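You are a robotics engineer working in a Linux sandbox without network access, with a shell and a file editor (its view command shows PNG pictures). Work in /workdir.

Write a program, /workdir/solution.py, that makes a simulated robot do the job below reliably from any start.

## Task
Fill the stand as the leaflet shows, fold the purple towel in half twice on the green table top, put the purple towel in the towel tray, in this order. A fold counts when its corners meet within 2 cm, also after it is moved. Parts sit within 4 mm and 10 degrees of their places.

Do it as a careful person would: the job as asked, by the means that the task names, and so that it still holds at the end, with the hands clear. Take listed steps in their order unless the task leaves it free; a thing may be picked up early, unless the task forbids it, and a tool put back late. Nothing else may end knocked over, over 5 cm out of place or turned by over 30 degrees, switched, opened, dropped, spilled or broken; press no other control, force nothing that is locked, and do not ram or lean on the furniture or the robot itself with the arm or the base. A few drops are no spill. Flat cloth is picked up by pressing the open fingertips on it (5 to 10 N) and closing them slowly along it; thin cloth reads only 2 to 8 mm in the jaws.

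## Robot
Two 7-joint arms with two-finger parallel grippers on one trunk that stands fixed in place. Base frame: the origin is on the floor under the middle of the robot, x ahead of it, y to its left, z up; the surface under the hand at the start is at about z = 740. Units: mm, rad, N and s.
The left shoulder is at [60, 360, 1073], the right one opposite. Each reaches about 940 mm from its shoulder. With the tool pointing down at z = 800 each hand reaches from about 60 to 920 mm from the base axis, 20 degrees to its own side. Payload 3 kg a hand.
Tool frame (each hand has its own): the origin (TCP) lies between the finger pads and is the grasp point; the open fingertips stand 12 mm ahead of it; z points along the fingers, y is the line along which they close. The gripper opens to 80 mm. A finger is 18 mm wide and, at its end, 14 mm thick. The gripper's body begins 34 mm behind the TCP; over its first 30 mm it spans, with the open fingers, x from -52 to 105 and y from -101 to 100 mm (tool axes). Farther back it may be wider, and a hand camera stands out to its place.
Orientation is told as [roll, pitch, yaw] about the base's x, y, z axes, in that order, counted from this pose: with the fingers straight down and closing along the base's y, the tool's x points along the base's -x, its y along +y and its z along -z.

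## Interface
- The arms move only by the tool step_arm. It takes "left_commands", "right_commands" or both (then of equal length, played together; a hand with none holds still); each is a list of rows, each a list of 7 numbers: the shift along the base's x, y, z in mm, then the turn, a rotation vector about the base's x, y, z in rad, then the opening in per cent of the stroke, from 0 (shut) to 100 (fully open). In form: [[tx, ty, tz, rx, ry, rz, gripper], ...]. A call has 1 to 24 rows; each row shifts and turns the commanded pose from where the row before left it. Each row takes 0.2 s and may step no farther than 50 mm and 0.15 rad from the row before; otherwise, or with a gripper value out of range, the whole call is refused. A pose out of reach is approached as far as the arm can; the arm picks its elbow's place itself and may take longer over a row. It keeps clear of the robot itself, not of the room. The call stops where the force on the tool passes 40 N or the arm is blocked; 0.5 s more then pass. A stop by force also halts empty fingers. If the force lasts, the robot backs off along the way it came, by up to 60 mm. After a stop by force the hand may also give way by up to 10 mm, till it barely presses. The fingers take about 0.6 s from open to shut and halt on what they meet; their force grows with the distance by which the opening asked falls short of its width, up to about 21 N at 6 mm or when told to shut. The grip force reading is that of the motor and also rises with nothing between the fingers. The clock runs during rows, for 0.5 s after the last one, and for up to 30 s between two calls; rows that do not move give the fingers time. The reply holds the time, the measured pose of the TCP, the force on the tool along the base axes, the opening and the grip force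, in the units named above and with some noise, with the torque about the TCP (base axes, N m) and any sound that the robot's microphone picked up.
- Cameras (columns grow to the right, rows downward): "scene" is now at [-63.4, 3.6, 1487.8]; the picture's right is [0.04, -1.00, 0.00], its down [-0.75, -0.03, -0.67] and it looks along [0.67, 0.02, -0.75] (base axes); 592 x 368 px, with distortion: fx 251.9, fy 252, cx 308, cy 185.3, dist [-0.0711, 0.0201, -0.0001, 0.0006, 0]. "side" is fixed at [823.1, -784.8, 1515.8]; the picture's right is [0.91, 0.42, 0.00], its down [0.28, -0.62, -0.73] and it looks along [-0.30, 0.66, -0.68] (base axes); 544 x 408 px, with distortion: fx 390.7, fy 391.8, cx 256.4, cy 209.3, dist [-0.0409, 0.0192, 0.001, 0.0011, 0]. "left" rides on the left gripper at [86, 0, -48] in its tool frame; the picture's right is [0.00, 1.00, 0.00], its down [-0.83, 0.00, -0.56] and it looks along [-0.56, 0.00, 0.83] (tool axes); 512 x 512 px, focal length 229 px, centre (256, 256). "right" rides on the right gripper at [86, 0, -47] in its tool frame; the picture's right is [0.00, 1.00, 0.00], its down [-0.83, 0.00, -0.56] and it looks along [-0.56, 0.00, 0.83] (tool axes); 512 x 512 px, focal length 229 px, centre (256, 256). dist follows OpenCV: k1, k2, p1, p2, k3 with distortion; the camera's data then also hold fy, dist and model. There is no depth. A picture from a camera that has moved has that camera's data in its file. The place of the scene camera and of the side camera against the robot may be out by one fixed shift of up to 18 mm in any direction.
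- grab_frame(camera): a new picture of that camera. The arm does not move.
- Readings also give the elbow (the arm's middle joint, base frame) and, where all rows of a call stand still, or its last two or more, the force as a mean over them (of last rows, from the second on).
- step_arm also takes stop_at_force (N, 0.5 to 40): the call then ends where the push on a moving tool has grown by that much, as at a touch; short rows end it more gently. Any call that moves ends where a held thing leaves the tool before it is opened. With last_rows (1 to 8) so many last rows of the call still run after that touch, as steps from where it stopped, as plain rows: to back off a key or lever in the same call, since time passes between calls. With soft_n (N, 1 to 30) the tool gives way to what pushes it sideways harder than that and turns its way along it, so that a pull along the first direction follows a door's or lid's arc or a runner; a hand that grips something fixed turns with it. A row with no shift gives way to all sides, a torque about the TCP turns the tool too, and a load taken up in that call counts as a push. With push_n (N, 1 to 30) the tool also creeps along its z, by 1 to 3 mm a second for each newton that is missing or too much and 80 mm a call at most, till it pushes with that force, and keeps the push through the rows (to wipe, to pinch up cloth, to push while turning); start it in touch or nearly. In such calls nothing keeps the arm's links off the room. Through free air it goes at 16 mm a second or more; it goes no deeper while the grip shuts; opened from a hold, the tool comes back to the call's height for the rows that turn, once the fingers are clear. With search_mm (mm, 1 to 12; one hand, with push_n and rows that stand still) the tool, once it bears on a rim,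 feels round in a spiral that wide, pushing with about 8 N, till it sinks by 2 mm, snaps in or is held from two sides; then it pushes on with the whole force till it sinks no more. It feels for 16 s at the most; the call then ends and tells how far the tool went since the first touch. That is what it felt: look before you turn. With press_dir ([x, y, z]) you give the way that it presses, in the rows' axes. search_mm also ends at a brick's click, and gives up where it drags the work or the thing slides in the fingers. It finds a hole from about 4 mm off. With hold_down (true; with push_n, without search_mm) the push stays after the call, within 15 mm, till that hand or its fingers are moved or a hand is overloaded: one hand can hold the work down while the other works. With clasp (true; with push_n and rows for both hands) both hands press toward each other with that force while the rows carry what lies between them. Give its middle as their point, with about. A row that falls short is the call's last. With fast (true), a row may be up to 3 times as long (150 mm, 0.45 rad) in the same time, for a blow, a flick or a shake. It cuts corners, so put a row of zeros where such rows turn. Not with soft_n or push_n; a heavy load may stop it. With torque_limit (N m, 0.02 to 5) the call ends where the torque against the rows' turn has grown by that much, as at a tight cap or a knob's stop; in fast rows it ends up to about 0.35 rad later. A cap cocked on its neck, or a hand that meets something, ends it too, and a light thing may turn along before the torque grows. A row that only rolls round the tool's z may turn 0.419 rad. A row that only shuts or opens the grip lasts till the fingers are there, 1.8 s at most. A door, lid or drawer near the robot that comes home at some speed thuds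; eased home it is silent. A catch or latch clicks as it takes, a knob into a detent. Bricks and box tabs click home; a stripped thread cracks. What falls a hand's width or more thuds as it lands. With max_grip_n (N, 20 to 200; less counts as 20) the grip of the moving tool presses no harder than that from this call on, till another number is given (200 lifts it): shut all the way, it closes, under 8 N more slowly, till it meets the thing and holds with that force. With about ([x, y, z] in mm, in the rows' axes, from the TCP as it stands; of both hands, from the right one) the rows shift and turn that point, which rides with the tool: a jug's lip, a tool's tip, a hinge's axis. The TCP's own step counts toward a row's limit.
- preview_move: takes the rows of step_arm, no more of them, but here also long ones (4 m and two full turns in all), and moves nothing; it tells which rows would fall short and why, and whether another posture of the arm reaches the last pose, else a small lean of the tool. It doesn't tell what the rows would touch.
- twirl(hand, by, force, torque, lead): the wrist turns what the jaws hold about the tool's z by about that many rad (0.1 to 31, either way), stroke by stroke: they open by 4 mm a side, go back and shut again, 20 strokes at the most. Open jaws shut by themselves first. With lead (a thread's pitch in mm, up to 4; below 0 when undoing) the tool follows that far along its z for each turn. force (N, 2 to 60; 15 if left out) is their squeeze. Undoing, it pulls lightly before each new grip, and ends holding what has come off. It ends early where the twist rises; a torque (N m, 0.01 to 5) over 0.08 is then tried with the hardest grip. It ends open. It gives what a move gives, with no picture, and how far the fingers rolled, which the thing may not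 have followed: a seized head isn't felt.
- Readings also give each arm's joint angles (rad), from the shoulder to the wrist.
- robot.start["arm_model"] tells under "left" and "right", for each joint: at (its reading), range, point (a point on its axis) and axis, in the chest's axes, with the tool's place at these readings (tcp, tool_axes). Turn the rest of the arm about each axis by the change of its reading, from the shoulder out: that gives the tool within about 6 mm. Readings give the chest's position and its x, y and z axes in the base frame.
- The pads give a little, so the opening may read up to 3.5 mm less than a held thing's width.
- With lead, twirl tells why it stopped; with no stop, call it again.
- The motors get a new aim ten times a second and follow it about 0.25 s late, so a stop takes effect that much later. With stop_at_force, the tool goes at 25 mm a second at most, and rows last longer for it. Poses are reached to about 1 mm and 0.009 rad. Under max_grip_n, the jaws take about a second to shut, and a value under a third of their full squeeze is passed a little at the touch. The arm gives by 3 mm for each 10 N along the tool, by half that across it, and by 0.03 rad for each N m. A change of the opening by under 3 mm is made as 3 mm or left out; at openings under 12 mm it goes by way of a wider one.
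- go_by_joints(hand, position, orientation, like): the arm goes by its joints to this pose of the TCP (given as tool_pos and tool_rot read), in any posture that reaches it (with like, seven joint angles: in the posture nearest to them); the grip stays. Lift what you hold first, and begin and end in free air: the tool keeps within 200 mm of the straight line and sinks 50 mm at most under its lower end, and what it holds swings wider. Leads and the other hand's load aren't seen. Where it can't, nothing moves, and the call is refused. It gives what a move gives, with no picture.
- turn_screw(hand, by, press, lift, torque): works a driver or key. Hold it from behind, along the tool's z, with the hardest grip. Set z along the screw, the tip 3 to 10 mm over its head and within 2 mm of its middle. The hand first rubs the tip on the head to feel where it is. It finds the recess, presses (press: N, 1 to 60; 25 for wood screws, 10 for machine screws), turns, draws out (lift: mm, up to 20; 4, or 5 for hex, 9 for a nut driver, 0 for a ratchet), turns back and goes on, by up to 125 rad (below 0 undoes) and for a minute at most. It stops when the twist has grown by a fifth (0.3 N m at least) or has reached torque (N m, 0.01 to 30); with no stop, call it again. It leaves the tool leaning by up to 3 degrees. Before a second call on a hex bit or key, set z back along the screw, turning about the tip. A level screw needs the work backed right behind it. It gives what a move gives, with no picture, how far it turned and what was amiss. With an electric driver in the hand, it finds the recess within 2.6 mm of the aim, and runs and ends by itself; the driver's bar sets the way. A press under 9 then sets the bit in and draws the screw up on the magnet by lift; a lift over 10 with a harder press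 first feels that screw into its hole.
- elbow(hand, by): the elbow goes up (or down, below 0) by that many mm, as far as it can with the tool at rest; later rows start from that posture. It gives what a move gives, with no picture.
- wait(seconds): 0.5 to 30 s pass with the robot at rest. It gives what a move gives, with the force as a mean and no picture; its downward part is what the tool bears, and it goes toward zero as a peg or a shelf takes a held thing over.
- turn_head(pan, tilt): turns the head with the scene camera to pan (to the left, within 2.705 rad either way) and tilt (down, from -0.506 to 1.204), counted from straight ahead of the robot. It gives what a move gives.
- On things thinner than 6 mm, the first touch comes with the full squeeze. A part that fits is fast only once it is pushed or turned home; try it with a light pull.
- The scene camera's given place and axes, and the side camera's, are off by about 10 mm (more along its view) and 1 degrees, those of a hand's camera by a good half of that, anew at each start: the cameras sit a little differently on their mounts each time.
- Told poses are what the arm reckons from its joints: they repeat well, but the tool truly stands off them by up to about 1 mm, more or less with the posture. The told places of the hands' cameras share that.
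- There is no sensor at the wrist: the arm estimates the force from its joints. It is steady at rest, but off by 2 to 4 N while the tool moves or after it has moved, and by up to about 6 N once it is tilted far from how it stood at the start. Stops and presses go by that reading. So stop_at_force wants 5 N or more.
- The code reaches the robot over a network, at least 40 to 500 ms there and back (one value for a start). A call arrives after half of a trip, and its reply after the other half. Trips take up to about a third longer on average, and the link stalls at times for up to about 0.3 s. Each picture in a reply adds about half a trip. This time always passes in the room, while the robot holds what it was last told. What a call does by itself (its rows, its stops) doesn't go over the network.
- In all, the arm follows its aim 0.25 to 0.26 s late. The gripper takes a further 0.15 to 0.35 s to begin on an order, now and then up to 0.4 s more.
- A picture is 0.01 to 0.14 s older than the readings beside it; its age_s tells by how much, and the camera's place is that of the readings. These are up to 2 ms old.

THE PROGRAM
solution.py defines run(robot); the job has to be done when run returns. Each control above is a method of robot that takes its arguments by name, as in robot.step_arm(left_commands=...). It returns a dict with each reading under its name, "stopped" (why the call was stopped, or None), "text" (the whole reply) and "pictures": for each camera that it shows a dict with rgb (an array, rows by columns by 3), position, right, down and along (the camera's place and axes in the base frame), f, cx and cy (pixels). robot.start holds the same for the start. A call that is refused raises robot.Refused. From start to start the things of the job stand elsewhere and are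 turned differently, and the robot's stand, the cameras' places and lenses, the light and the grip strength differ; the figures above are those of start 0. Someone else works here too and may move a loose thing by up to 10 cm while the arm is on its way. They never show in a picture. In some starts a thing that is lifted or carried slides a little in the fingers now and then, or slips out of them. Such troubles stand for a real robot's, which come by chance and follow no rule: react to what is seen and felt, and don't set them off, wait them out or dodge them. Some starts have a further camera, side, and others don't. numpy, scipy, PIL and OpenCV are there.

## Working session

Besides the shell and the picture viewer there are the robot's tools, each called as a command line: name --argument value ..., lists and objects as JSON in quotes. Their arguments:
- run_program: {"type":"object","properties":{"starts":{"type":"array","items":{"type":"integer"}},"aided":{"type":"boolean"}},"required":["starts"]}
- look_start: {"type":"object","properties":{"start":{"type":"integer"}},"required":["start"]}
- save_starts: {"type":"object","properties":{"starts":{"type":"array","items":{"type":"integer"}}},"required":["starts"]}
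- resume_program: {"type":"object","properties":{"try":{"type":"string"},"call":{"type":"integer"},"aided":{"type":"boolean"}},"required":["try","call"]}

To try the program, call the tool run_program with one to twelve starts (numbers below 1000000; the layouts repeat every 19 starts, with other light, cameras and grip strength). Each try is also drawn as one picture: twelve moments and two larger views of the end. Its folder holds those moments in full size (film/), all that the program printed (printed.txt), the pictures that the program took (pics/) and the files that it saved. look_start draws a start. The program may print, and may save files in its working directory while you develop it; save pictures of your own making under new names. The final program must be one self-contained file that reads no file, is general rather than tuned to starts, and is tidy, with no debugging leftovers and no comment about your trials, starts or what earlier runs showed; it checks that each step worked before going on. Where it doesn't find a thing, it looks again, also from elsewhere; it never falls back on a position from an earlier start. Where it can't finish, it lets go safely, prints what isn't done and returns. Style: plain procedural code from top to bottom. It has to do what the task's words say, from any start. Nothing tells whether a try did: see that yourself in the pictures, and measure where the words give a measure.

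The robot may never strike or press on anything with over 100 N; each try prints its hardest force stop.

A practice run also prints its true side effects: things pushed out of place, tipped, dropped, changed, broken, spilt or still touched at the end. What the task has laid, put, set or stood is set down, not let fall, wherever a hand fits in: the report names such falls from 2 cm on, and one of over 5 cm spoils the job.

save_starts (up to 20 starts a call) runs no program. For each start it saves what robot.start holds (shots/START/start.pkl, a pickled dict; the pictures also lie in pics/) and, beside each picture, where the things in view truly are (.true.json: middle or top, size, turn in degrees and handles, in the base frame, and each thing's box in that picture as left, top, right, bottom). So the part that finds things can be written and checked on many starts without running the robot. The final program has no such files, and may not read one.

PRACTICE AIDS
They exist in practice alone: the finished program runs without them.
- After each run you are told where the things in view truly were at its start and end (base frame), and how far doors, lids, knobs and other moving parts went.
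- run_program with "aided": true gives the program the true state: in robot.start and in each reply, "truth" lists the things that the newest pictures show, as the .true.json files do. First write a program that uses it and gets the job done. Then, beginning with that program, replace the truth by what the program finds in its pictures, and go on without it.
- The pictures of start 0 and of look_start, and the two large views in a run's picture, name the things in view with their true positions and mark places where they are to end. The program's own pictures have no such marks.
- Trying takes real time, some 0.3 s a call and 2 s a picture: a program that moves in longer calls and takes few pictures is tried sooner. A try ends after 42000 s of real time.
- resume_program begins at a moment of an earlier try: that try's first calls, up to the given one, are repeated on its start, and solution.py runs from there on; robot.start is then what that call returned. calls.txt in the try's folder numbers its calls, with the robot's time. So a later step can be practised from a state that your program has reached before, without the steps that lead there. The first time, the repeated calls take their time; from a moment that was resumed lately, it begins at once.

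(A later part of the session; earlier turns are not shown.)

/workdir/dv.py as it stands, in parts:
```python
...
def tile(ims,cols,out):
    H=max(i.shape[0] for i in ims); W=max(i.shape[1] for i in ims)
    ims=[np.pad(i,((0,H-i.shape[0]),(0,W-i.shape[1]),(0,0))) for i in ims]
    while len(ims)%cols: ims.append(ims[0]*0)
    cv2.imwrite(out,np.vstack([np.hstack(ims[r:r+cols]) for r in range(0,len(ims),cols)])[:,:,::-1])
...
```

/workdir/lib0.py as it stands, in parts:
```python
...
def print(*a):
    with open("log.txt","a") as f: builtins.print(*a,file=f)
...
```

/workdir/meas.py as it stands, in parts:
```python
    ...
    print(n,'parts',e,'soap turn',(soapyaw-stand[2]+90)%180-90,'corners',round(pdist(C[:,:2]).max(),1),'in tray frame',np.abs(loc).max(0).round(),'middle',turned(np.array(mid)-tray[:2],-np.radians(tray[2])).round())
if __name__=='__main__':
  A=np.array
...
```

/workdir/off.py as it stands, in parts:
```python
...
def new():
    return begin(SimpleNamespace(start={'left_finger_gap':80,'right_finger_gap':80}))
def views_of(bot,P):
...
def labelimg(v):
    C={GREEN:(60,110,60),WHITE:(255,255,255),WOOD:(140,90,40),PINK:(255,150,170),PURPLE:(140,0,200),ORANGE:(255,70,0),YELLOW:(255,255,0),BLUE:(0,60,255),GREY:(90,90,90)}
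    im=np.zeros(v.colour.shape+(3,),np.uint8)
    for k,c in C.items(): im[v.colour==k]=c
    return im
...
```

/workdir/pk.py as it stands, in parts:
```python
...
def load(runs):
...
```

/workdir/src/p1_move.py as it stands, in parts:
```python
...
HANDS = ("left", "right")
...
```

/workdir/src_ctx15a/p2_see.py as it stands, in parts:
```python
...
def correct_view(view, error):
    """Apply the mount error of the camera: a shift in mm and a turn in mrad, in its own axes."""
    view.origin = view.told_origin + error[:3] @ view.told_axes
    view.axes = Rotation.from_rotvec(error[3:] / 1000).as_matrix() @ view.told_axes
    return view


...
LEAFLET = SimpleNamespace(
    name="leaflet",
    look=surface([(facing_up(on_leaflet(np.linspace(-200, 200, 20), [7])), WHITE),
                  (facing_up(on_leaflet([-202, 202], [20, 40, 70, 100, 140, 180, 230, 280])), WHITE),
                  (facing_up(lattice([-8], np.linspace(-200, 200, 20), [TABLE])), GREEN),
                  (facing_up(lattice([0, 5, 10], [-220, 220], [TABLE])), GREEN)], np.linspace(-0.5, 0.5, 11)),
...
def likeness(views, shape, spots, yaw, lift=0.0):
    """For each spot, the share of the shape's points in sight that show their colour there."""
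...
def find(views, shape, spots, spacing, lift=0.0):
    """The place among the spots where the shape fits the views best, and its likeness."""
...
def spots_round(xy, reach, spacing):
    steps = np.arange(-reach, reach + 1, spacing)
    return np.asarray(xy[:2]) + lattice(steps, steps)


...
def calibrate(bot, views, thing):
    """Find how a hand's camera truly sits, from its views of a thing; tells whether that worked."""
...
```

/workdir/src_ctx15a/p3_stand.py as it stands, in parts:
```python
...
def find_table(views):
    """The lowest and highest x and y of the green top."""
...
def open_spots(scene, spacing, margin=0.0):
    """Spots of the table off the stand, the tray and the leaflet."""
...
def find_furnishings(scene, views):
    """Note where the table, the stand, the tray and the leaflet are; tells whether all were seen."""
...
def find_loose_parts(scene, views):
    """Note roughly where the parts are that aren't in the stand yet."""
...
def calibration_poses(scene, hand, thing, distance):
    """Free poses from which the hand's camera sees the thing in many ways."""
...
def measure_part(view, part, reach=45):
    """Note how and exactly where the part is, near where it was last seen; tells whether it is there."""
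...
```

View /workdir/v/a.png

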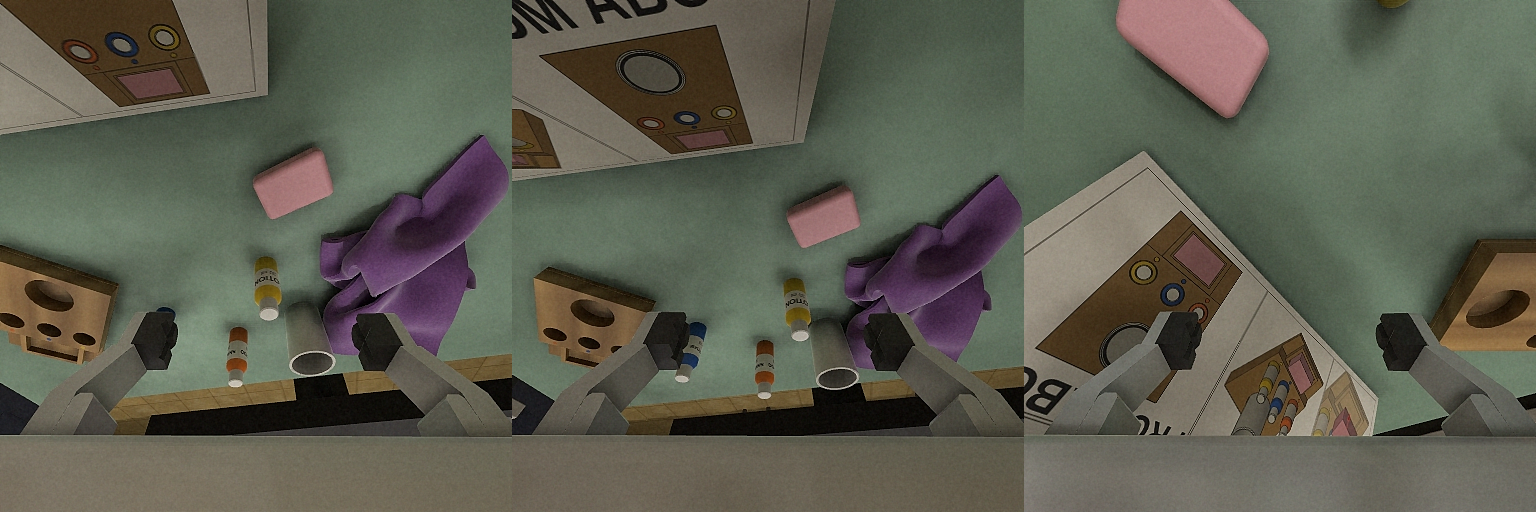

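View /workdir/v/b.png

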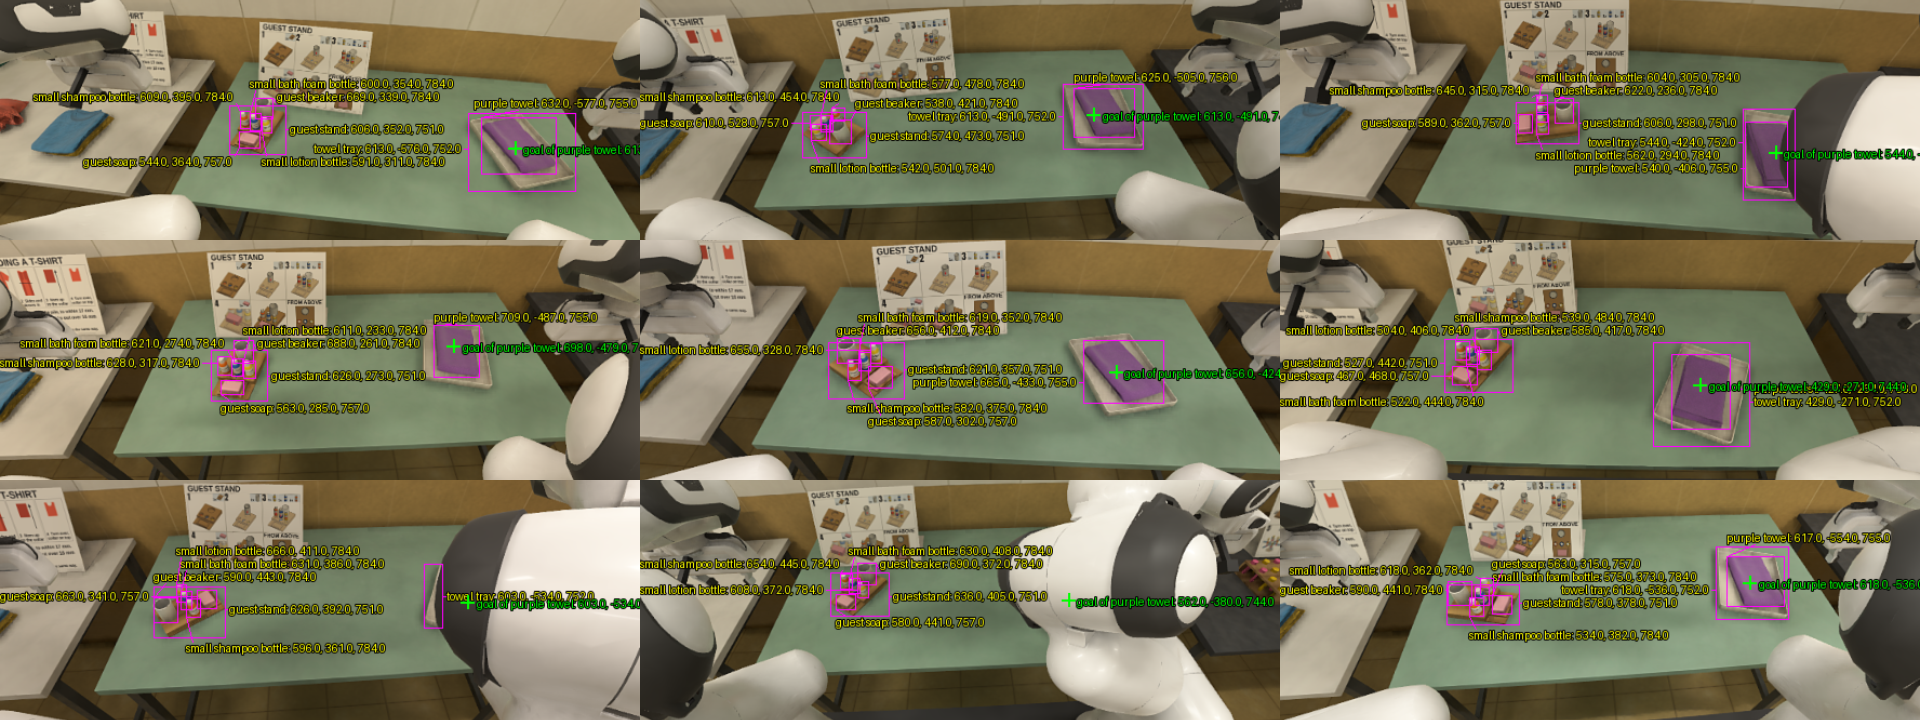

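```bash
cd /workdir && cat > rp.py <<'E'
from off import *
import json
from PIL import Image
def load_run(d):
    P=[]
    for f in sorted(glob.glob(d+'/pics/*.json')):
        n,h=f.split('/')[-1][:-5].split('_')
        if n=='000' or h not in HANDS: continue
        p=json.load(open(f)); p['rgb']=np.array(Image.open(f[:-5]+'.png').convert('RGB')); P.append(dict(hand=h,pic=p,n=int(n)))
    return P
def setup(P):
    bot,scene=new(); V=views_of(bot,P[:4]); ok=find_furnishings(scene,V)
    k=4; cal={h:[] for h in HANDS}
    n={h:len(calibration_poses(scene,h,*t)) for h,t in {"left":(scene.stand,240),"right":(scene.tray,340)}.items()}
    for p in P[4:4+sum(n.values())]: cal[p['hand']]+=views_of(bot,[p])
    oks=[calibrate(bot,cal[h],t) for h,t in (('left',scene.stand),('right',scene.tray))]
    V=[correct_view(v,bot.mount_error[v.hand]) for v in V]; scene.table=find_table(V)
    scene.leaflet.place=find(V,LEAFLET.look,spots_round(scene.leaflet.place,30,5),5)[0]
    find_loose_parts(scene,V); return bot,scene,V,4+sum(n.values()),ok,oks
if __name__=='__main__':
    P=load_run('runs/053_start233'); print([(p['n'],p['hand'][0]) for p in P])
    bot,scene,V,k,ok,oks=setup(P); np.set_printoptions(precision=2)
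    print(ok,oks,k,scene.table,scene.leaflet.place,scene.stand.place,scene.tray.place)
    for p in scene.parts: print(p.name,p.place,find(V,p.hint,open_spots(scene,6,10),6)[1])
    b=scene.parts[0]; print('true beaker hint',likeness(V,b.hint,np.array([[573.,32]]),0))
    for p in P[k:]:
        v=views_of(bot,[p])[0]; print(p['n'],v.origin)
        for st in b.stances: print('  ',find([v],st.look,spots_round(b.place,45,3),3))
        print('  ',measure_part(v,b),b.place,b.stances.index(b.stance) if False else (b.stance is b.stances[1]))
    tile([np.vstack([np.clip(v.rgb*1.4,0,255).astype(np.uint8),labelimg(v)])[::1,::1] for v in V],4,'v/a.png')
    im=Image.open('v/a.png'); im.resize((im.width*3//4,im.height*3//4)).save('v/a.png')
E
python3 rp.py
```

```text
[(2, 'l'), (3, 'r'), (6, 'l'), (7, 'r'), (11, 'l'), (12, 'r'), (14, 'l'), (16, 'r'), (18, 'l'), (19, 'r'), (22, 'l'), (23, 'r'), (25, 'l'), (26, 'r'), (29, 'l'), (30, 'r'), (36, 'l'), (39, 'l'), (43, 'l')]
True [True, True] 16 [[ 388. -792.]
 [1092.  600.]] [861.33 350.09  -0.11] [642.62 361.5   -2.27] [ 667.77 -392.64   -1.1 ]
beaker [833.49  36.96   0.  ] 1.0
shampoo [552.88 130.     0.  ] 0.4583333333333333
bath foam [612.88 217.38   0.  ] 0.5454545454545454
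lotion [668.    65.12   0.  ] 0.46938775510204084
soap [750.45  22.97   0.  ] 1.0
true beaker hint [0.99]
36 [829.68  42.53 957.17]
   (array([852.24,  38.84,   0.  ]), np.float64(0.6388888888888888))
   (array([867.75,  48.5 ,  -0.14]), np.float64(0.9523809523809523))
   True [867.75  48.5   -0.14] True
39 [865.56  54.48 957.91]
   (array([870.75,  45.5 ,   0.  ]), np.float64(0.7083333333333334))
   (array([873.94,  47.75,  -0.18]), np.float64(0.9259259259259259))
   True [873.94  47.75  -0.18] True
43 [740.63  68.18 907.51]
   (array([869.97,  42.55,   0.  ]), np.float64(0.6666666666666666))
   (array([843.38,  55.06,  -0.06]), np.float64(0.8857142857142857))
   True [843.38  55.06  -0.06] True
```

View /workdir/v/a.png

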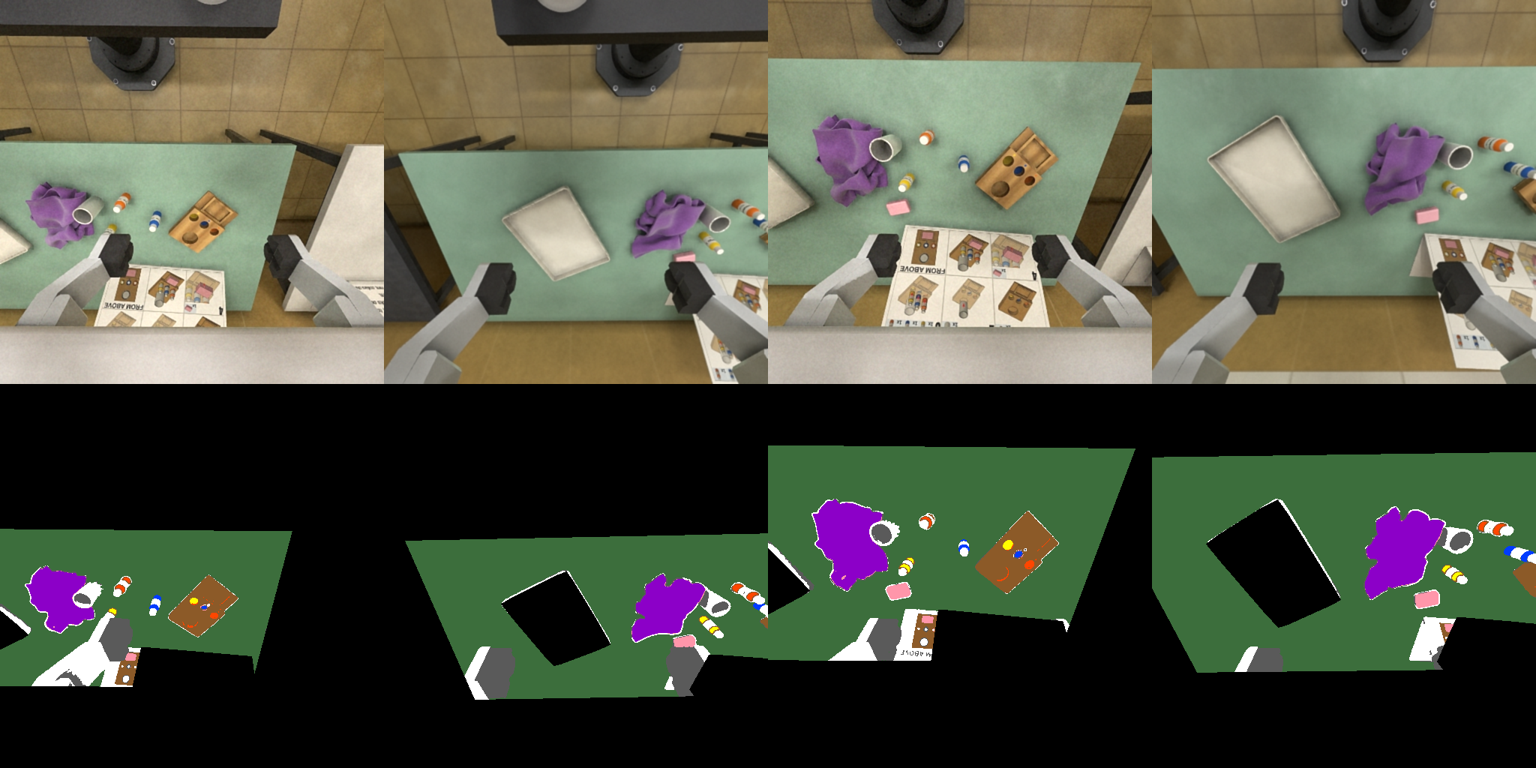

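```bash
cd /workdir && ls && wc -l src/*.py solution.py && cmp solution.py solution_v1.py && cat build.sh && cat rp.py
```

```text
build.sh
cal1.py
col.py
cp_.py
cr.py
cs.pkl
cs.py
ct.py
cv_.py
cyc.py
dv.py
ev.py
f1.py
f1d.py
f1w.py
fake.py
fe.py
full.py
fv.sh
hg.py
jq.pkl
jq.py
lg.sh
lib0.py
lv.py
lv2.py
lw.pkl
lw.py
m1.py
mc.py
mc2.py
mc3.py
mc4.py
meas.py
mkstate.py
mont.py
off.py
pics
pk.py
pv.py
pv2.py
rp.py
runs
seq.py
shots
sl.sh
solution.py
solution_v1.py
sp.py
src
src_ctx10a
src_ctx11a
src_ctx12a
src_ctx13a
src_ctx14a
src_ctx15a
src_ctx7
src_ctx9a
src_old
start0
t1.py
t10.py
t11.py
t12.py
t13.py
t14.py
t15.py
t16.py
t17.py
t18.py
t19.py
t2.py
t20.py
t21.py
t22.py
t23.py
t24.py
t3.py
t4.py
t5.py
t6.py
t7.py
t8.py
t9.py
th.pkl
th.py
tp.py
tv.py
tw.py
v
   100 src/dev.py
    37 src/exp.py
    23 src/exp2.py
   234 src/p1_move.py
   363 src/p2_see.py
   483 src/p3_stand.py
   442 src/p4_spread.py
   300 src/p5_fold.py
    25 src/p9_run.py
    14 src/state.py
  1847 solution.py
  3868 total
#!/bin/sh
cd /workdir; cat src/p[0-9]*.py "$@" > solution.py; python3 -c "import ast;ast.parse(open('solution.py').read())" && python3 -c "import solution" && wc -l solution.py
from off import *
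import json
from PIL import Image
def load_run(d):
    P=[]
    for f in sorted(glob.glob(d+'/pics/*.json')):
        n,h=f.split('/')[-1][:-5].split('_')
        if n=='000' or h not in HANDS: continue
        p=json.load(open(f)); p['rgb']=np.array(Image.open(f[:-5]+'.png').convert('RGB')); P.append(dict(hand=h,pic=p,n=int(n)))
    return P
def setup(P):
    bot,scene=new(); V=views_of(bot,P[:4]); ok=find_furnishings(scene,V)
    k=4; cal={h:[] for h in HANDS}
    n={h:len(calibration_poses(scene,h,*t)) for h,t in {"left":(scene.stand,240),"right":(scene.tray,340)}.items()}
    for p in P[4:4+sum(n.values())]: cal[p['hand']]+=views_of(bot,[p])
    oks=[calibrate(bot,cal[h],t) for h,t in (('left',scene.stand),('right',scene.tray))]
    V=[correct_view(v,bot.mount_error[v.hand]) for v in V]; scene.table=find_table(V)
    scene.leaflet.place=find(V,LEAFLET.look,spots_round(scene.leaflet.place,30,5),5)[0]
    find_loose_parts(scene,V); return bot,scene,V,4+sum(n.values()),ok,oks
if __name__=='__main__':
    P=load_run('runs/053_start233'); print([(p['n'],p['hand'][0]) for p in P])
    bot,scene,V,k,ok,oks=setup(P); np.set_printoptions(precision=2)
    print(ok,oks,k,scene.table,scene.leaflet.place,scene.stand.place,scene.tray.place)
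    for p in scene.parts: print(p.name,p.place,find(V,p.hint,open_spots(scene,6,10),6)[1])
    b=scene.parts[0]; print('true beaker hint',likeness(V,b.hint,np.array([[573.,32]]),0))
    for p in P[k:]:
        v=views_of(bot,[p])[0]; print(p['n'],v.origin)
        for st in b.stances: print('  ',find([v],st.look,spots_round(b.place,45,3),3))
        print('  ',measure_part(v,b),b.place,b.stances.index(b.stance) if False else (b.stance is b.stances[1]))
    tile([np.vstack([np.clip(v.rgb*1.4,0,255).astype(np.uint8),labelimg(v)])[::1,::1] for v in V],4,'v/a.png')
    im=Image.open('v/a.png'); im.resize((im.width*3//4,im.height*3//4)).save('v/a.png')
```

```bash
cd /workdir && cat src/p2_see.py
```

```text
# ---------------------------------------------------------------- pictures

# A pixel's tone is log(red / green), log(blue / green) and log(green), counted from the table's.
GREEN, WHITE, WOOD, PINK, PURPLE, ORANGE, YELLOW, BLUE, GREY = (1 << bit for bit in range(9))
PALETTE = {GREEN: (0.0, 0.0), WHITE: (0.17, 0.07), WOOD: (0.38, -0.30), PINK: (0.45, 0.15),
           PURPLE: (0.45, 0.48), ORANGE: (0.74, -0.64), YELLOW: (0.29, -0.90), BLUE: (-0.32, 0.48)}
ANY = 511
# Mixes of red, green and blue that grow across an edge.
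BRIGHTER, DARKER, LESS_RED, LESS_PALE = (0.6, 0.4, 0.0), (-0.7, -0.3, 0.0), (-1.0, 1.0, 0.0), (0.0, -0.5, -0.5)


def table_tone(bot, view, tone):
    """The table's tone in this view. A camera's first view tells it by the greenest pixels ahead of the robot."""
    if view.hand not in bot.table_tone:
        ahead = tone[inside(table_points(view), np.array([650, 0, 0]), 230, 550) & (tone[..., 2] > 3.8)]
        bot.table_tone[view.hand] = np.median(ahead[ahead[:, 0] < np.percentile(ahead[:, 0], 50)], axis=0)
    sparse, found = tone[::4, ::4].reshape(-1, 3), bot.table_tone[view.hand]
    for _ in range(2):
        alike = sparse[np.all(np.abs(sparse - found) < (0.08, 0.1, 1.0), axis=1)]
        found = np.median(alike, axis=0) if len(alike) > 600 else found
    return found


def read_picture(bot, hand, picture):
    rgb = cv2.GaussianBlur(np.asarray(picture["rgb"], np.float32), (0, 0), 0.7)
    pose, half_gap = tool_pose(bot, hand), finger_gap(bot, hand) / 2
    own_outline = np.array([(12, half_gap, 15), (-10, half_gap - 3, 12), (25, 0, -34)]) @ tool_axes(pose).T + pose[:3]
    view = SimpleNamespace(hand=hand, rgb=rgb, own_outline=own_outline, focal=float(picture["f"]),
                           centre=np.array([picture["cx"], picture["cy"]], float) - 0.5,
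                           told_origin=np.array(picture["position"], float),
                           told_axes=np.array([picture[k] for k in ("right", "down", "along")], float))
    correct_view(view, bot.mount_error[hand])
    red, green, blue = np.log(rgb + 6).transpose(2, 0, 1)
    tone = np.dstack([red - green, blue - green, green])
    view.tone = tone - table_tone(bot, view, tone)
    distances = [(view.tone[..., 0] - a) ** 2 + (view.tone[..., 1] - b) ** 2 for a, b in PALETTE.values()]
    view.colour = np.array(list(PALETTE), np.uint16)[np.argmin(distances, axis=0)]
    view.colour[(view.colour == WHITE) & (view.tone[..., 2] < -0.35)] = GREY
    return view


def correct_view(view, error):
    """Apply the mount error of the camera: a shift in mm and a turn in mrad, in its own axes."""
    view.origin = view.told_origin + error[:3] @ view.told_axes
    view.axes = Rotation.from_rotvec(error[3:] / 1000).as_matrix() @ view.told_axes
    return view


def look(bot, hand):
    return read_picture(bot, hand, bot.robot.grab_frame(camera=hand)["pictures"][hand])


def project(view, points):
    local = (points - view.origin) @ view.axes.T
    return view.focal * local[..., :2] / np.maximum(local[..., 2:], 1e-3) + view.centre


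def in_sight(view, pixels):
    """Which pixels lie in the picture, clear of the hand's own fingers and body."""
    fingertip, pad, body = project(view, view.own_outline)
    aside = np.abs(pixels[..., 0] - view.centre[0])
    last_row = np.where(aside < pad[0] - view.centre[0] - abs(body[0] - view.centre[0]),
                        min(body[1], 2 * view.centre[1] - 1), fingertip[1] - 4)
    return (aside < view.centre[0] - 1) & (pixels[..., 1] >= 1) & (pixels[..., 1] <= last_row)


def colours_at(view, points):
    """The colour seen toward each point; 0 where the point is not in sight."""
    pixels = project(view, points)
    seen = in_sight(view, pixels)
    index = np.where(seen[..., None], pixels + 0.5, 0).astype(int)
    return view.colour[index[..., 1], index[..., 0]] * seen


def sample(view, layer, points):
    """A layer of the view toward the points; not a number where they are out of sight."""
    pixels = project(view, points)
    values = map_coordinates(layer, [pixels[..., 1], pixels[..., 0]], order=1, mode="nearest")
    return np.where(in_sight(view, pixels), values, np.nan)


def table_points(view, z=TABLE):
    """For each pixel, the x and y at which its ray comes down to this height."""
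    rows, columns = np.indices(view.rgb.shape[:2])
    rays = at_height((np.dstack([columns, rows]) - view.centre) / view.focal, 1.0) @ view.axes
    return view.origin[:2] + rays[..., :2] * (z - view.origin[2]) / np.minimum(rays[..., 2:], -1e-3)


def viewpoint(target, yaw, pitch, distance, right=0.0, down=-0.2):
    """The tool pose whose camera has the target at this distance and place in the picture."""
    pose = pose_at((0, 0), 0, yaw, pitch)
    ray = unit(np.array([-0.56 - 0.83 * down, right, 0.83 - 0.56 * down]))
    pose[:3] = target - tool_axes(pose) @ (CAMERA_IN_TOOL + distance * ray)
    return pose


# ---------------------------------------------------------------- shapes of the things

def circle(radius, z, count, centre=(0, 0)):
    """Points of a level circle and their outward normals."""
    normals = at_height(heading(np.arange(count) * 2 * np.pi / count).T, 0)
    return at_height(centre, TABLE + z) + radius * normals, normals


def rectangle(x0, x1, y0, y1, z, count, sides=range(4)):
    """Points on the sides of a level rectangle and their outward normals."""
    corners = np.array([(x1, y0), (x1, y1), (x0, y1), (x0, y0), (x1, y0)], float)
    shares = np.linspace(0.12, 0.88, count)[:, None]
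    points = [corners[i] + shares * (corners[i + 1] - corners[i]) for i in sides]
    normals = [np.tile(heading(i * np.pi / 2), (count, 1)) for i in sides]
    return at_height(np.vstack(points), TABLE + z), at_height(np.vstack(normals), 0)


def facing_up(points):
    points = np.atleast_2d(np.array(points, float))
    return points, np.tile([0.0, 0.0, 1.0], (len(points), 1))


def surface(patches, turns=0.0):
    """A thing's look: points, normals and the colours they may show, and the turns to try."""
    return SimpleNamespace(points=np.vstack([p for (p, _), _ in patches]),
                           normals=np.vstack([n for (_, n), _ in patches]),
                           colours=np.concatenate([[c] * len(p) for (p, _), c in patches]).astype(np.uint16),
                           turns=np.atleast_1d(turns))


def outline(inner=(), outer=()):
    """A thing's edges: points, normals and the mix that grows outward across each.

    An outer edge counts only where the wall under it is hidden.
    """
    pieces = [*inner, *outer]
    points = np.vstack([p for (p, _), _ in pieces])
    return SimpleNamespace(points=points, normals=np.vstack([n for (_, n), _ in pieces]),
                           mixes=np.vstack([[mix] * len(p) for (p, _), mix in pieces]),
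                           inner=np.arange(len(points)) < sum(len(p) for (p, _), _ in inner))


def column(radius, height):
    """Points all over an upright cylinder."""
    return np.vstack([circle(radius, z, int(radius) + 4)[0] for z in np.arange(height, 0, -14)])


ALL_ROUND = np.arange(-np.pi, np.pi, np.pi / 24)
HALF_ROUND = ALL_ROUND[12:36]
STAND_TOP = TABLE + 22
STAND_FLOOR = TABLE + 6
BEAKER_HOLE = (0.0, 63.5)
BOTTLE_HOLES = {ORANGE: (-43.0, -6.5), BLUE: (0.0, -6.5), YELLOW: (43.0, -6.5)}
SOAP_DISH = (0.0, -65.3)

STAND = SimpleNamespace(
    name="stand",
    look=surface([(facing_up(lattice([0, -56, -28, 28, 56], [22, 30], [STAND_TOP])), WOOD),
                  (facing_up(lattice([-56, -38, 38, 56], [50, 70, 90], [STAND_TOP])), WOOD),
                  (facing_up(lattice([-56, -20, 20, 56], [-55, -72, -90], [STAND_FLOOR])), WOOD | PINK),
                  (facing_up(circle(5, 17, 8, BOTTLE_HOLES[BLUE])[0]), BLUE | GREY | WHITE),
                  (facing_up(rectangle(-76, 76, -109, 109, 12, 7)[0]), ANY - WOOD)], ALL_ROUND),
    edges=outline(inner=[(circle(25.7, 22, 36, BEAKER_HOLE), BRIGHTER),
                         *((circle(14.4, 22, 20, hole), BRIGHTER) for hole in BOTTLE_HOLES.values()),
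                         (rectangle(-34.4, 34.4, -88.8, -41.7, 14, 8), BRIGHTER)],
                  outer=[(rectangle(-64, 64, -34, 97.5, 22, 16, range(3)), LESS_RED)]),
    hull=np.vstack([lattice(np.linspace(-64, 64, 12), np.linspace(-34, 98, 12), [STAND_TOP]),
                    rectangle(-38, 38, -92, -38, 14, 9)[0], rectangle(-64, 64, -98, -34, 6, 12)[0]]))

TRAY_FLOOR = TABLE + 4
TRAY = SimpleNamespace(
    name="tray",
    look=surface([(facing_up(lattice([0, -60, 60], [0, -100, 100], [TRAY_FLOOR])), WHITE | GREY | PURPLE),
                  (facing_up(rectangle(-100, 100, -140, 140, 15, 8)[0]), WHITE | GREY),
                  (facing_up(rectangle(-122, 122, -162, 162, 15, 8)[0]), GREEN | PURPLE)], HALF_ROUND),
    edges=outline(outer=[(rectangle(-110, 110, -150, 150, 25, 30), DARKER)]),
    hull=np.vstack([rectangle(-110, 110, -150, 150, 25, 20)[0], lattice([-108, 108], [-148, 148], [TABLE + 25])]))


def on_leaflet(across, up):
    """Points of the leaning leaflet, from the middle of its lower edge."""
    spots = lattice(across, up)
    return np.c_[0.47 * spots[:, 1], spots[:, 0], TABLE + 0.88 * spots[:, 1]]


LEAFLET = SimpleNamespace(
    name="leaflet",
    look=surface([(facing_up(on_leaflet(np.linspace(-200, 200, 20), [7])), WHITE),
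                  (facing_up(on_leaflet([-202, 202], [20, 40, 70, 100, 140, 180, 230, 280])), WHITE),
                  (facing_up(lattice([-8], np.linspace(-200, 200, 20), [TABLE])), GREEN),
                  (facing_up(lattice([0, 5, 10], [-220, 220], [TABLE])), GREEN)], np.linspace(-0.5, 0.5, 11)),
    hull=np.vstack([on_leaflet(np.linspace(-212, 212, 29), np.linspace(0, 302, 21)),
                    lattice(np.linspace(0, 195, 14), [-212, 212], [TABLE + 5])]))


def make_stance(look, edges, hull, grip_height, holds, tipping=None, tight_holds=()):
    """One way in which a part can rest.

    A hold is the hand's turn against the part, its offset and the width between the fingers. Tipping turns
    the part toward its first stance: the hand's lean before and after, and its height then.
    """
    return SimpleNamespace(look=look, edges=edges, hull=hull, height=hull[:, 2].max() - TABLE, grip_height=grip_height,
                           holds=holds, tipping=tipping, tight_holds=tight_holds)


def round_part(name, hint, upright, lying, edges, hull, width, grip_height, seat):
    """A part that stands on a round foot. When it lies, its top points along its x."""
    height, radius = hull[:, 2].max() - TABLE, width / 2
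    laid_hull = np.c_[hull[:, 2] - TABLE - height / 2, hull[:, 1], TABLE + radius - hull[:, 0]]
    return SimpleNamespace(name=name, hint=hint, seat=seat, stances=[
        make_stance(upright, edges, hull, grip_height, [(0.0, 0.0, width)]),
        make_stance(lying, None, laid_hull, radius + 3.5,
                    [(np.pi, height / 2 - grip_height, width), *((turn, 0.0, width) for turn in (0.0, np.pi))],
                    (-0.35, np.pi / 2 - 0.35, grip_height), [(turn, 0.0, height) for turn in (np.pi / 2, -np.pi / 2)])])


def bottle(name, colour):
    cap = np.vstack([[0, 0, TABLE + 76], circle(5.5, 76, 8)[0]])
    hint = surface([(facing_up(circle(10, z, 6)[0]), colour) for z in (6, 13, 52)])
    upright = surface([(facing_up(cap), WHITE), (facing_up(circle(12, 56, 12)[0]), colour),
                       (circle(13.3, 8, 12), colour), (circle(13.3, 34, 8), WHITE | GREY),
                       (facing_up(circle(17, 76, 8)[0]), ANY - WHITE)])
    lying = surface([(facing_up(lattice([-6, 4, -14, 28, 35], [0, -5, 5], [TABLE + 23])), WHITE | GREY),
                     (facing_up(lattice([-35, -28, -22, 14, 18], [0, -8, 8], [TABLE + 24])), colour),
                     (facing_up(rectangle(-43, 43, -18, 18, 13, 4)[0]), ANY - colour - WHITE)], ALL_ROUND)
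    return round_part(name, hint, upright, lying, outline(outer=[(circle(9, 76, 28), LESS_PALE)]),
                      np.vstack([column(13.5, 60), circle(9, 76, 12)[0]]), 27.0, 50.0, BOTTLE_HOLES[colour])


def beaker():
    hint = surface([(facing_up(circle(radius, 35, 10)[0]), WHITE | GREY) for radius in (14, 21)])
    upright = surface([(facing_up(circle(24.2, 75, 20)[0]), WHITE), (facing_up(circle(9, 75, 8)[0]), GREY | GREEN),
                       (facing_up(circle(15, 75, 8)[0]), GREY | WHITE), (circle(25, 40, 8), WHITE | GREY),
                       (facing_up(circle(33, 75, 16)[0]), GREEN | GREY | PURPLE | WOOD)])
    lying = surface([(facing_up(lattice([0, -17, 17, -34, 34], [0, -15, 15], [TABLE + 46])), WHITE),
                     (facing_up(rectangle(-42, 42, -30, 30, 35, 5)[0]), GREEN | PURPLE | WOOD)], HALF_ROUND)
    edges = outline(inner=[(circle(22.8, 75, 36), BRIGHTER)], outer=[(circle(26.2, 75, 36), DARKER)])
    return round_part("beaker", hint, upright, lying, edges, column(25.7, 75), 51.0, 56.0, BEAKER_HOLE)


def soap_stance(length, width, height, tipping=None):
    x, y = length / 2, width / 2
    look = surface([(facing_up(lattice([0, 5 - x, x - 5], [0, 5 - y, y - 5], [TABLE + height])), PINK),
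                    (facing_up(rectangle(4 - x, x - 4, 4 - y, y - 4, height, 4)[0]), PINK),
                    (facing_up(rectangle(-x - 7, x + 7, -y - 7, y + 7, height - 11, 4)[0]), ANY - PINK)], HALF_ROUND)
    holds = [(turn, offset, length) for offset in (0.0, -7.0) for turn in (np.pi / 2, -np.pi / 2)]
    return make_stance(look, outline(outer=[(rectangle(-x, x, -y, y, height - 4, 12), LESS_RED)]),
                       lattice(np.linspace(-x, x, 7), np.linspace(-y, y, 5), [TABLE + height]), max(23.0, height - 14),
                       holds + [(0.0, 0.0, width), (np.pi, 0.0, width)], tipping)


def soap():
    return SimpleNamespace(name="soap", hint=surface([(facing_up(circle(14, 20, 12)[0]), PINK)]), seat=SOAP_DISH,
                           stances=[soap_stance(64, 42, 22), soap_stance(64, 22, 42, (-0.25, 0.8, 23.0))])


def leaflet_parts():
    """The parts, in the order of the leaflet's steps."""
    return [beaker(), bottle("shampoo", ORANGE), bottle("bath foam", BLUE), bottle("lotion", YELLOW), soap()]


# ---------------------------------------------------------------- finding things

def likeness(views, shape, spots, yaw, lift=0.0):
    """For each spot, the share of the shape's points in sight that show their colour there."""
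    normals = turned(shape.normals, yaw)
    points = turned(shape.points, yaw)[None] + at_height(spots, lift)[:, None]
    hits, seen = np.zeros(len(spots)), np.zeros(len(spots))
    for view in views:
        colours = colours_at(view, points)
        colours[np.einsum("spk,pk->sp", view.origin - points, normals) <= 0] = 0
        hits += np.count_nonzero(colours & shape.colours, axis=1)
        seen += np.count_nonzero(colours, axis=1)
    return hits / np.maximum(seen, 0.6 * len(shape.points))


def find(views, shape, spots, spacing, lift=0.0):
    """The place among the spots where the shape fits the views best, and its likeness."""
    if len(shape.turns) > 1:
        middles = at_height(spots, shape.points[0, 2] + lift)
        spots = spots[np.any([colours_at(view, middles) > GREEN for view in views], axis=0)]
    if not len(spots):
        return np.zeros(3), 0.0
    scores = np.array([likeness(views, shape, spots, yaw, lift) for yaw in shape.turns])
    turn, spot = np.unravel_index(scores.argmax(), scores.shape)
    steps = np.linspace(-1.5, 1.5, 9)
    turns = shape.turns[turn] + (steps * 0.09 if len(shape.turns) > 1 else np.zeros(1))
    spots = spots[spot] + lattice(steps * spacing, steps * spacing)
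    scores = np.array([likeness(views, shape, spots, yaw, lift) for yaw in turns])
    turn, spot = np.nonzero(scores >= scores.max() - 0.02)
    return np.r_[spots[spot].mean(axis=0), turns[turn].mean()], scores.max()


def spots_round(xy, reach, spacing):
    steps = np.arange(-reach, reach + 1, spacing)
    return np.asarray(xy[:2]) + lattice(steps, steps)


def trace_edges(view, edges, place, reach, lift=0.0):
    """Where the edges show in the view: which were found, their pixels and normals there."""
    points = placed(edges.points, place) + [0, 0, lift]
    normals = turned(edges.normals, place[2])
    pixels = project(view, points)
    along = project(view, points + np.cross(normals, [0, 0, 1])) - pixels
    across = along[:, ::-1] * [-1, 1] / np.linalg.norm(along, axis=1, keepdims=True)
    across *= np.sign(np.sum((project(view, points + normals) - pixels) * across, axis=1, keepdims=True))
    offsets = np.arange(-reach - 1, reach + 1.01, 0.5)
    probes = pixels[:, None] + across[:, None] * offsets[:, None]
    values = sum(map_coordinates(view.rgb[..., k], [probes[..., 1], probes[..., 0]], order=1, mode="nearest")
                 * edges.mixes[:, k:k + 1] for k in range(3))
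    slope = values[:, 2:] - values[:, :-2]
    peak = np.argmax(slope[:, 1:-1], axis=1) + 1
    before, best, after = (slope[np.arange(len(peak)), peak + k] for k in (-1, 0, 1))
    shift = offsets[peak + 1] + np.clip((before - after) / np.minimum(before - 2 * best + after, -1e-6), -2, 2) / 4
    wall_hidden = np.sum((view.origin - points) * normals, axis=1) < 0
    found = (best > 3) & in_sight(view, pixels) & (edges.inner | wall_hidden)
    return found, (pixels + across * shift[:, None])[found], across[found]


def edge_errors(view, edges, place, lift, traced):
    found, pixels, across = traced
    return np.sum((project(view, placed(edges.points[found], place) + [0, 0, lift]) - pixels) * across, axis=1)


def fit_edges(view, edges, place, lift=0.0, loose_height=False):
    """The place refined on the edges in the view, the height shift, and the share of edges that agree."""
    guess = np.r_[place, lift]
    stiffness = np.array([0.01, 0.01, 0.5, 0.02 if loose_height else 100.0])
    for reach in (9, 6, 3, 2):
        traced = trace_edges(view, edges, guess[:3], reach, guess[3])
        if traced[0].sum() < 12:
            return place, lift, 0.0
        start = np.r_[guess[:3], lift]
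        guess = least_squares(lambda v: np.r_[edge_errors(view, edges, v[:3], v[3], traced), (v - start) * stiffness],
                              guess, loss="cauchy", f_scale=reach / 5, x_scale=[1, 1, 0.01, 1]).x
    agree = np.abs(edge_errors(view, edges, guess[:3], guess[3], traced)) < 0.85
    return guess[:3], guess[3], agree.sum() / len(edges.points)


def calibrate(bot, views, thing):
    """Find how a hand's camera truly sits, from its views of a thing; tells whether that worked."""
    def errors(values):
        misses = [edge_errors(correct_view(view, values[4:]), thing.edges, values[:3], values[3], edges)
                  for view, edges in traced]
        return np.concatenate(misses + [values[4:] * (0.06, 0.06, 0.02, 0.03, 0.03, 0.03), values[3:4]])

    values = np.r_[thing.place, np.zeros(7)]
    for lifts, reach in (((0, -10, 10, -20, 20), 32), ((0,), 8)):
        traced = []
        for view in views:
            rough = [(*find([view], thing.look, spots_round(values, reach, 8), 6, lift), lift) for lift in lifts]
            place, _, lift = max(rough, key=lambda found: found[1])
            place, lift, agree = fit_edges(view, thing.edges, place, lift, loose_height=True)
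            place[2] = near_angle(place[2], thing.place[2], np.pi)
            if agree > 0.3:
                traced.append((view, trace_edges(view, thing.edges, place, 2, lift)))
        if len(traced) < 4:
            return False
        values = least_squares(errors, values, loss="soft_l1", f_scale=0.5).x
        values = least_squares(errors, values, loss="cauchy", f_scale=0.4).x
        views = [correct_view(view, values[4:]) for view in views]
    if np.median(np.abs(errors(values))) > 0.35:
        return False
    thing.place, bot.mount_error[views[0].hand] = values[:3], values[4:]
    return True
```

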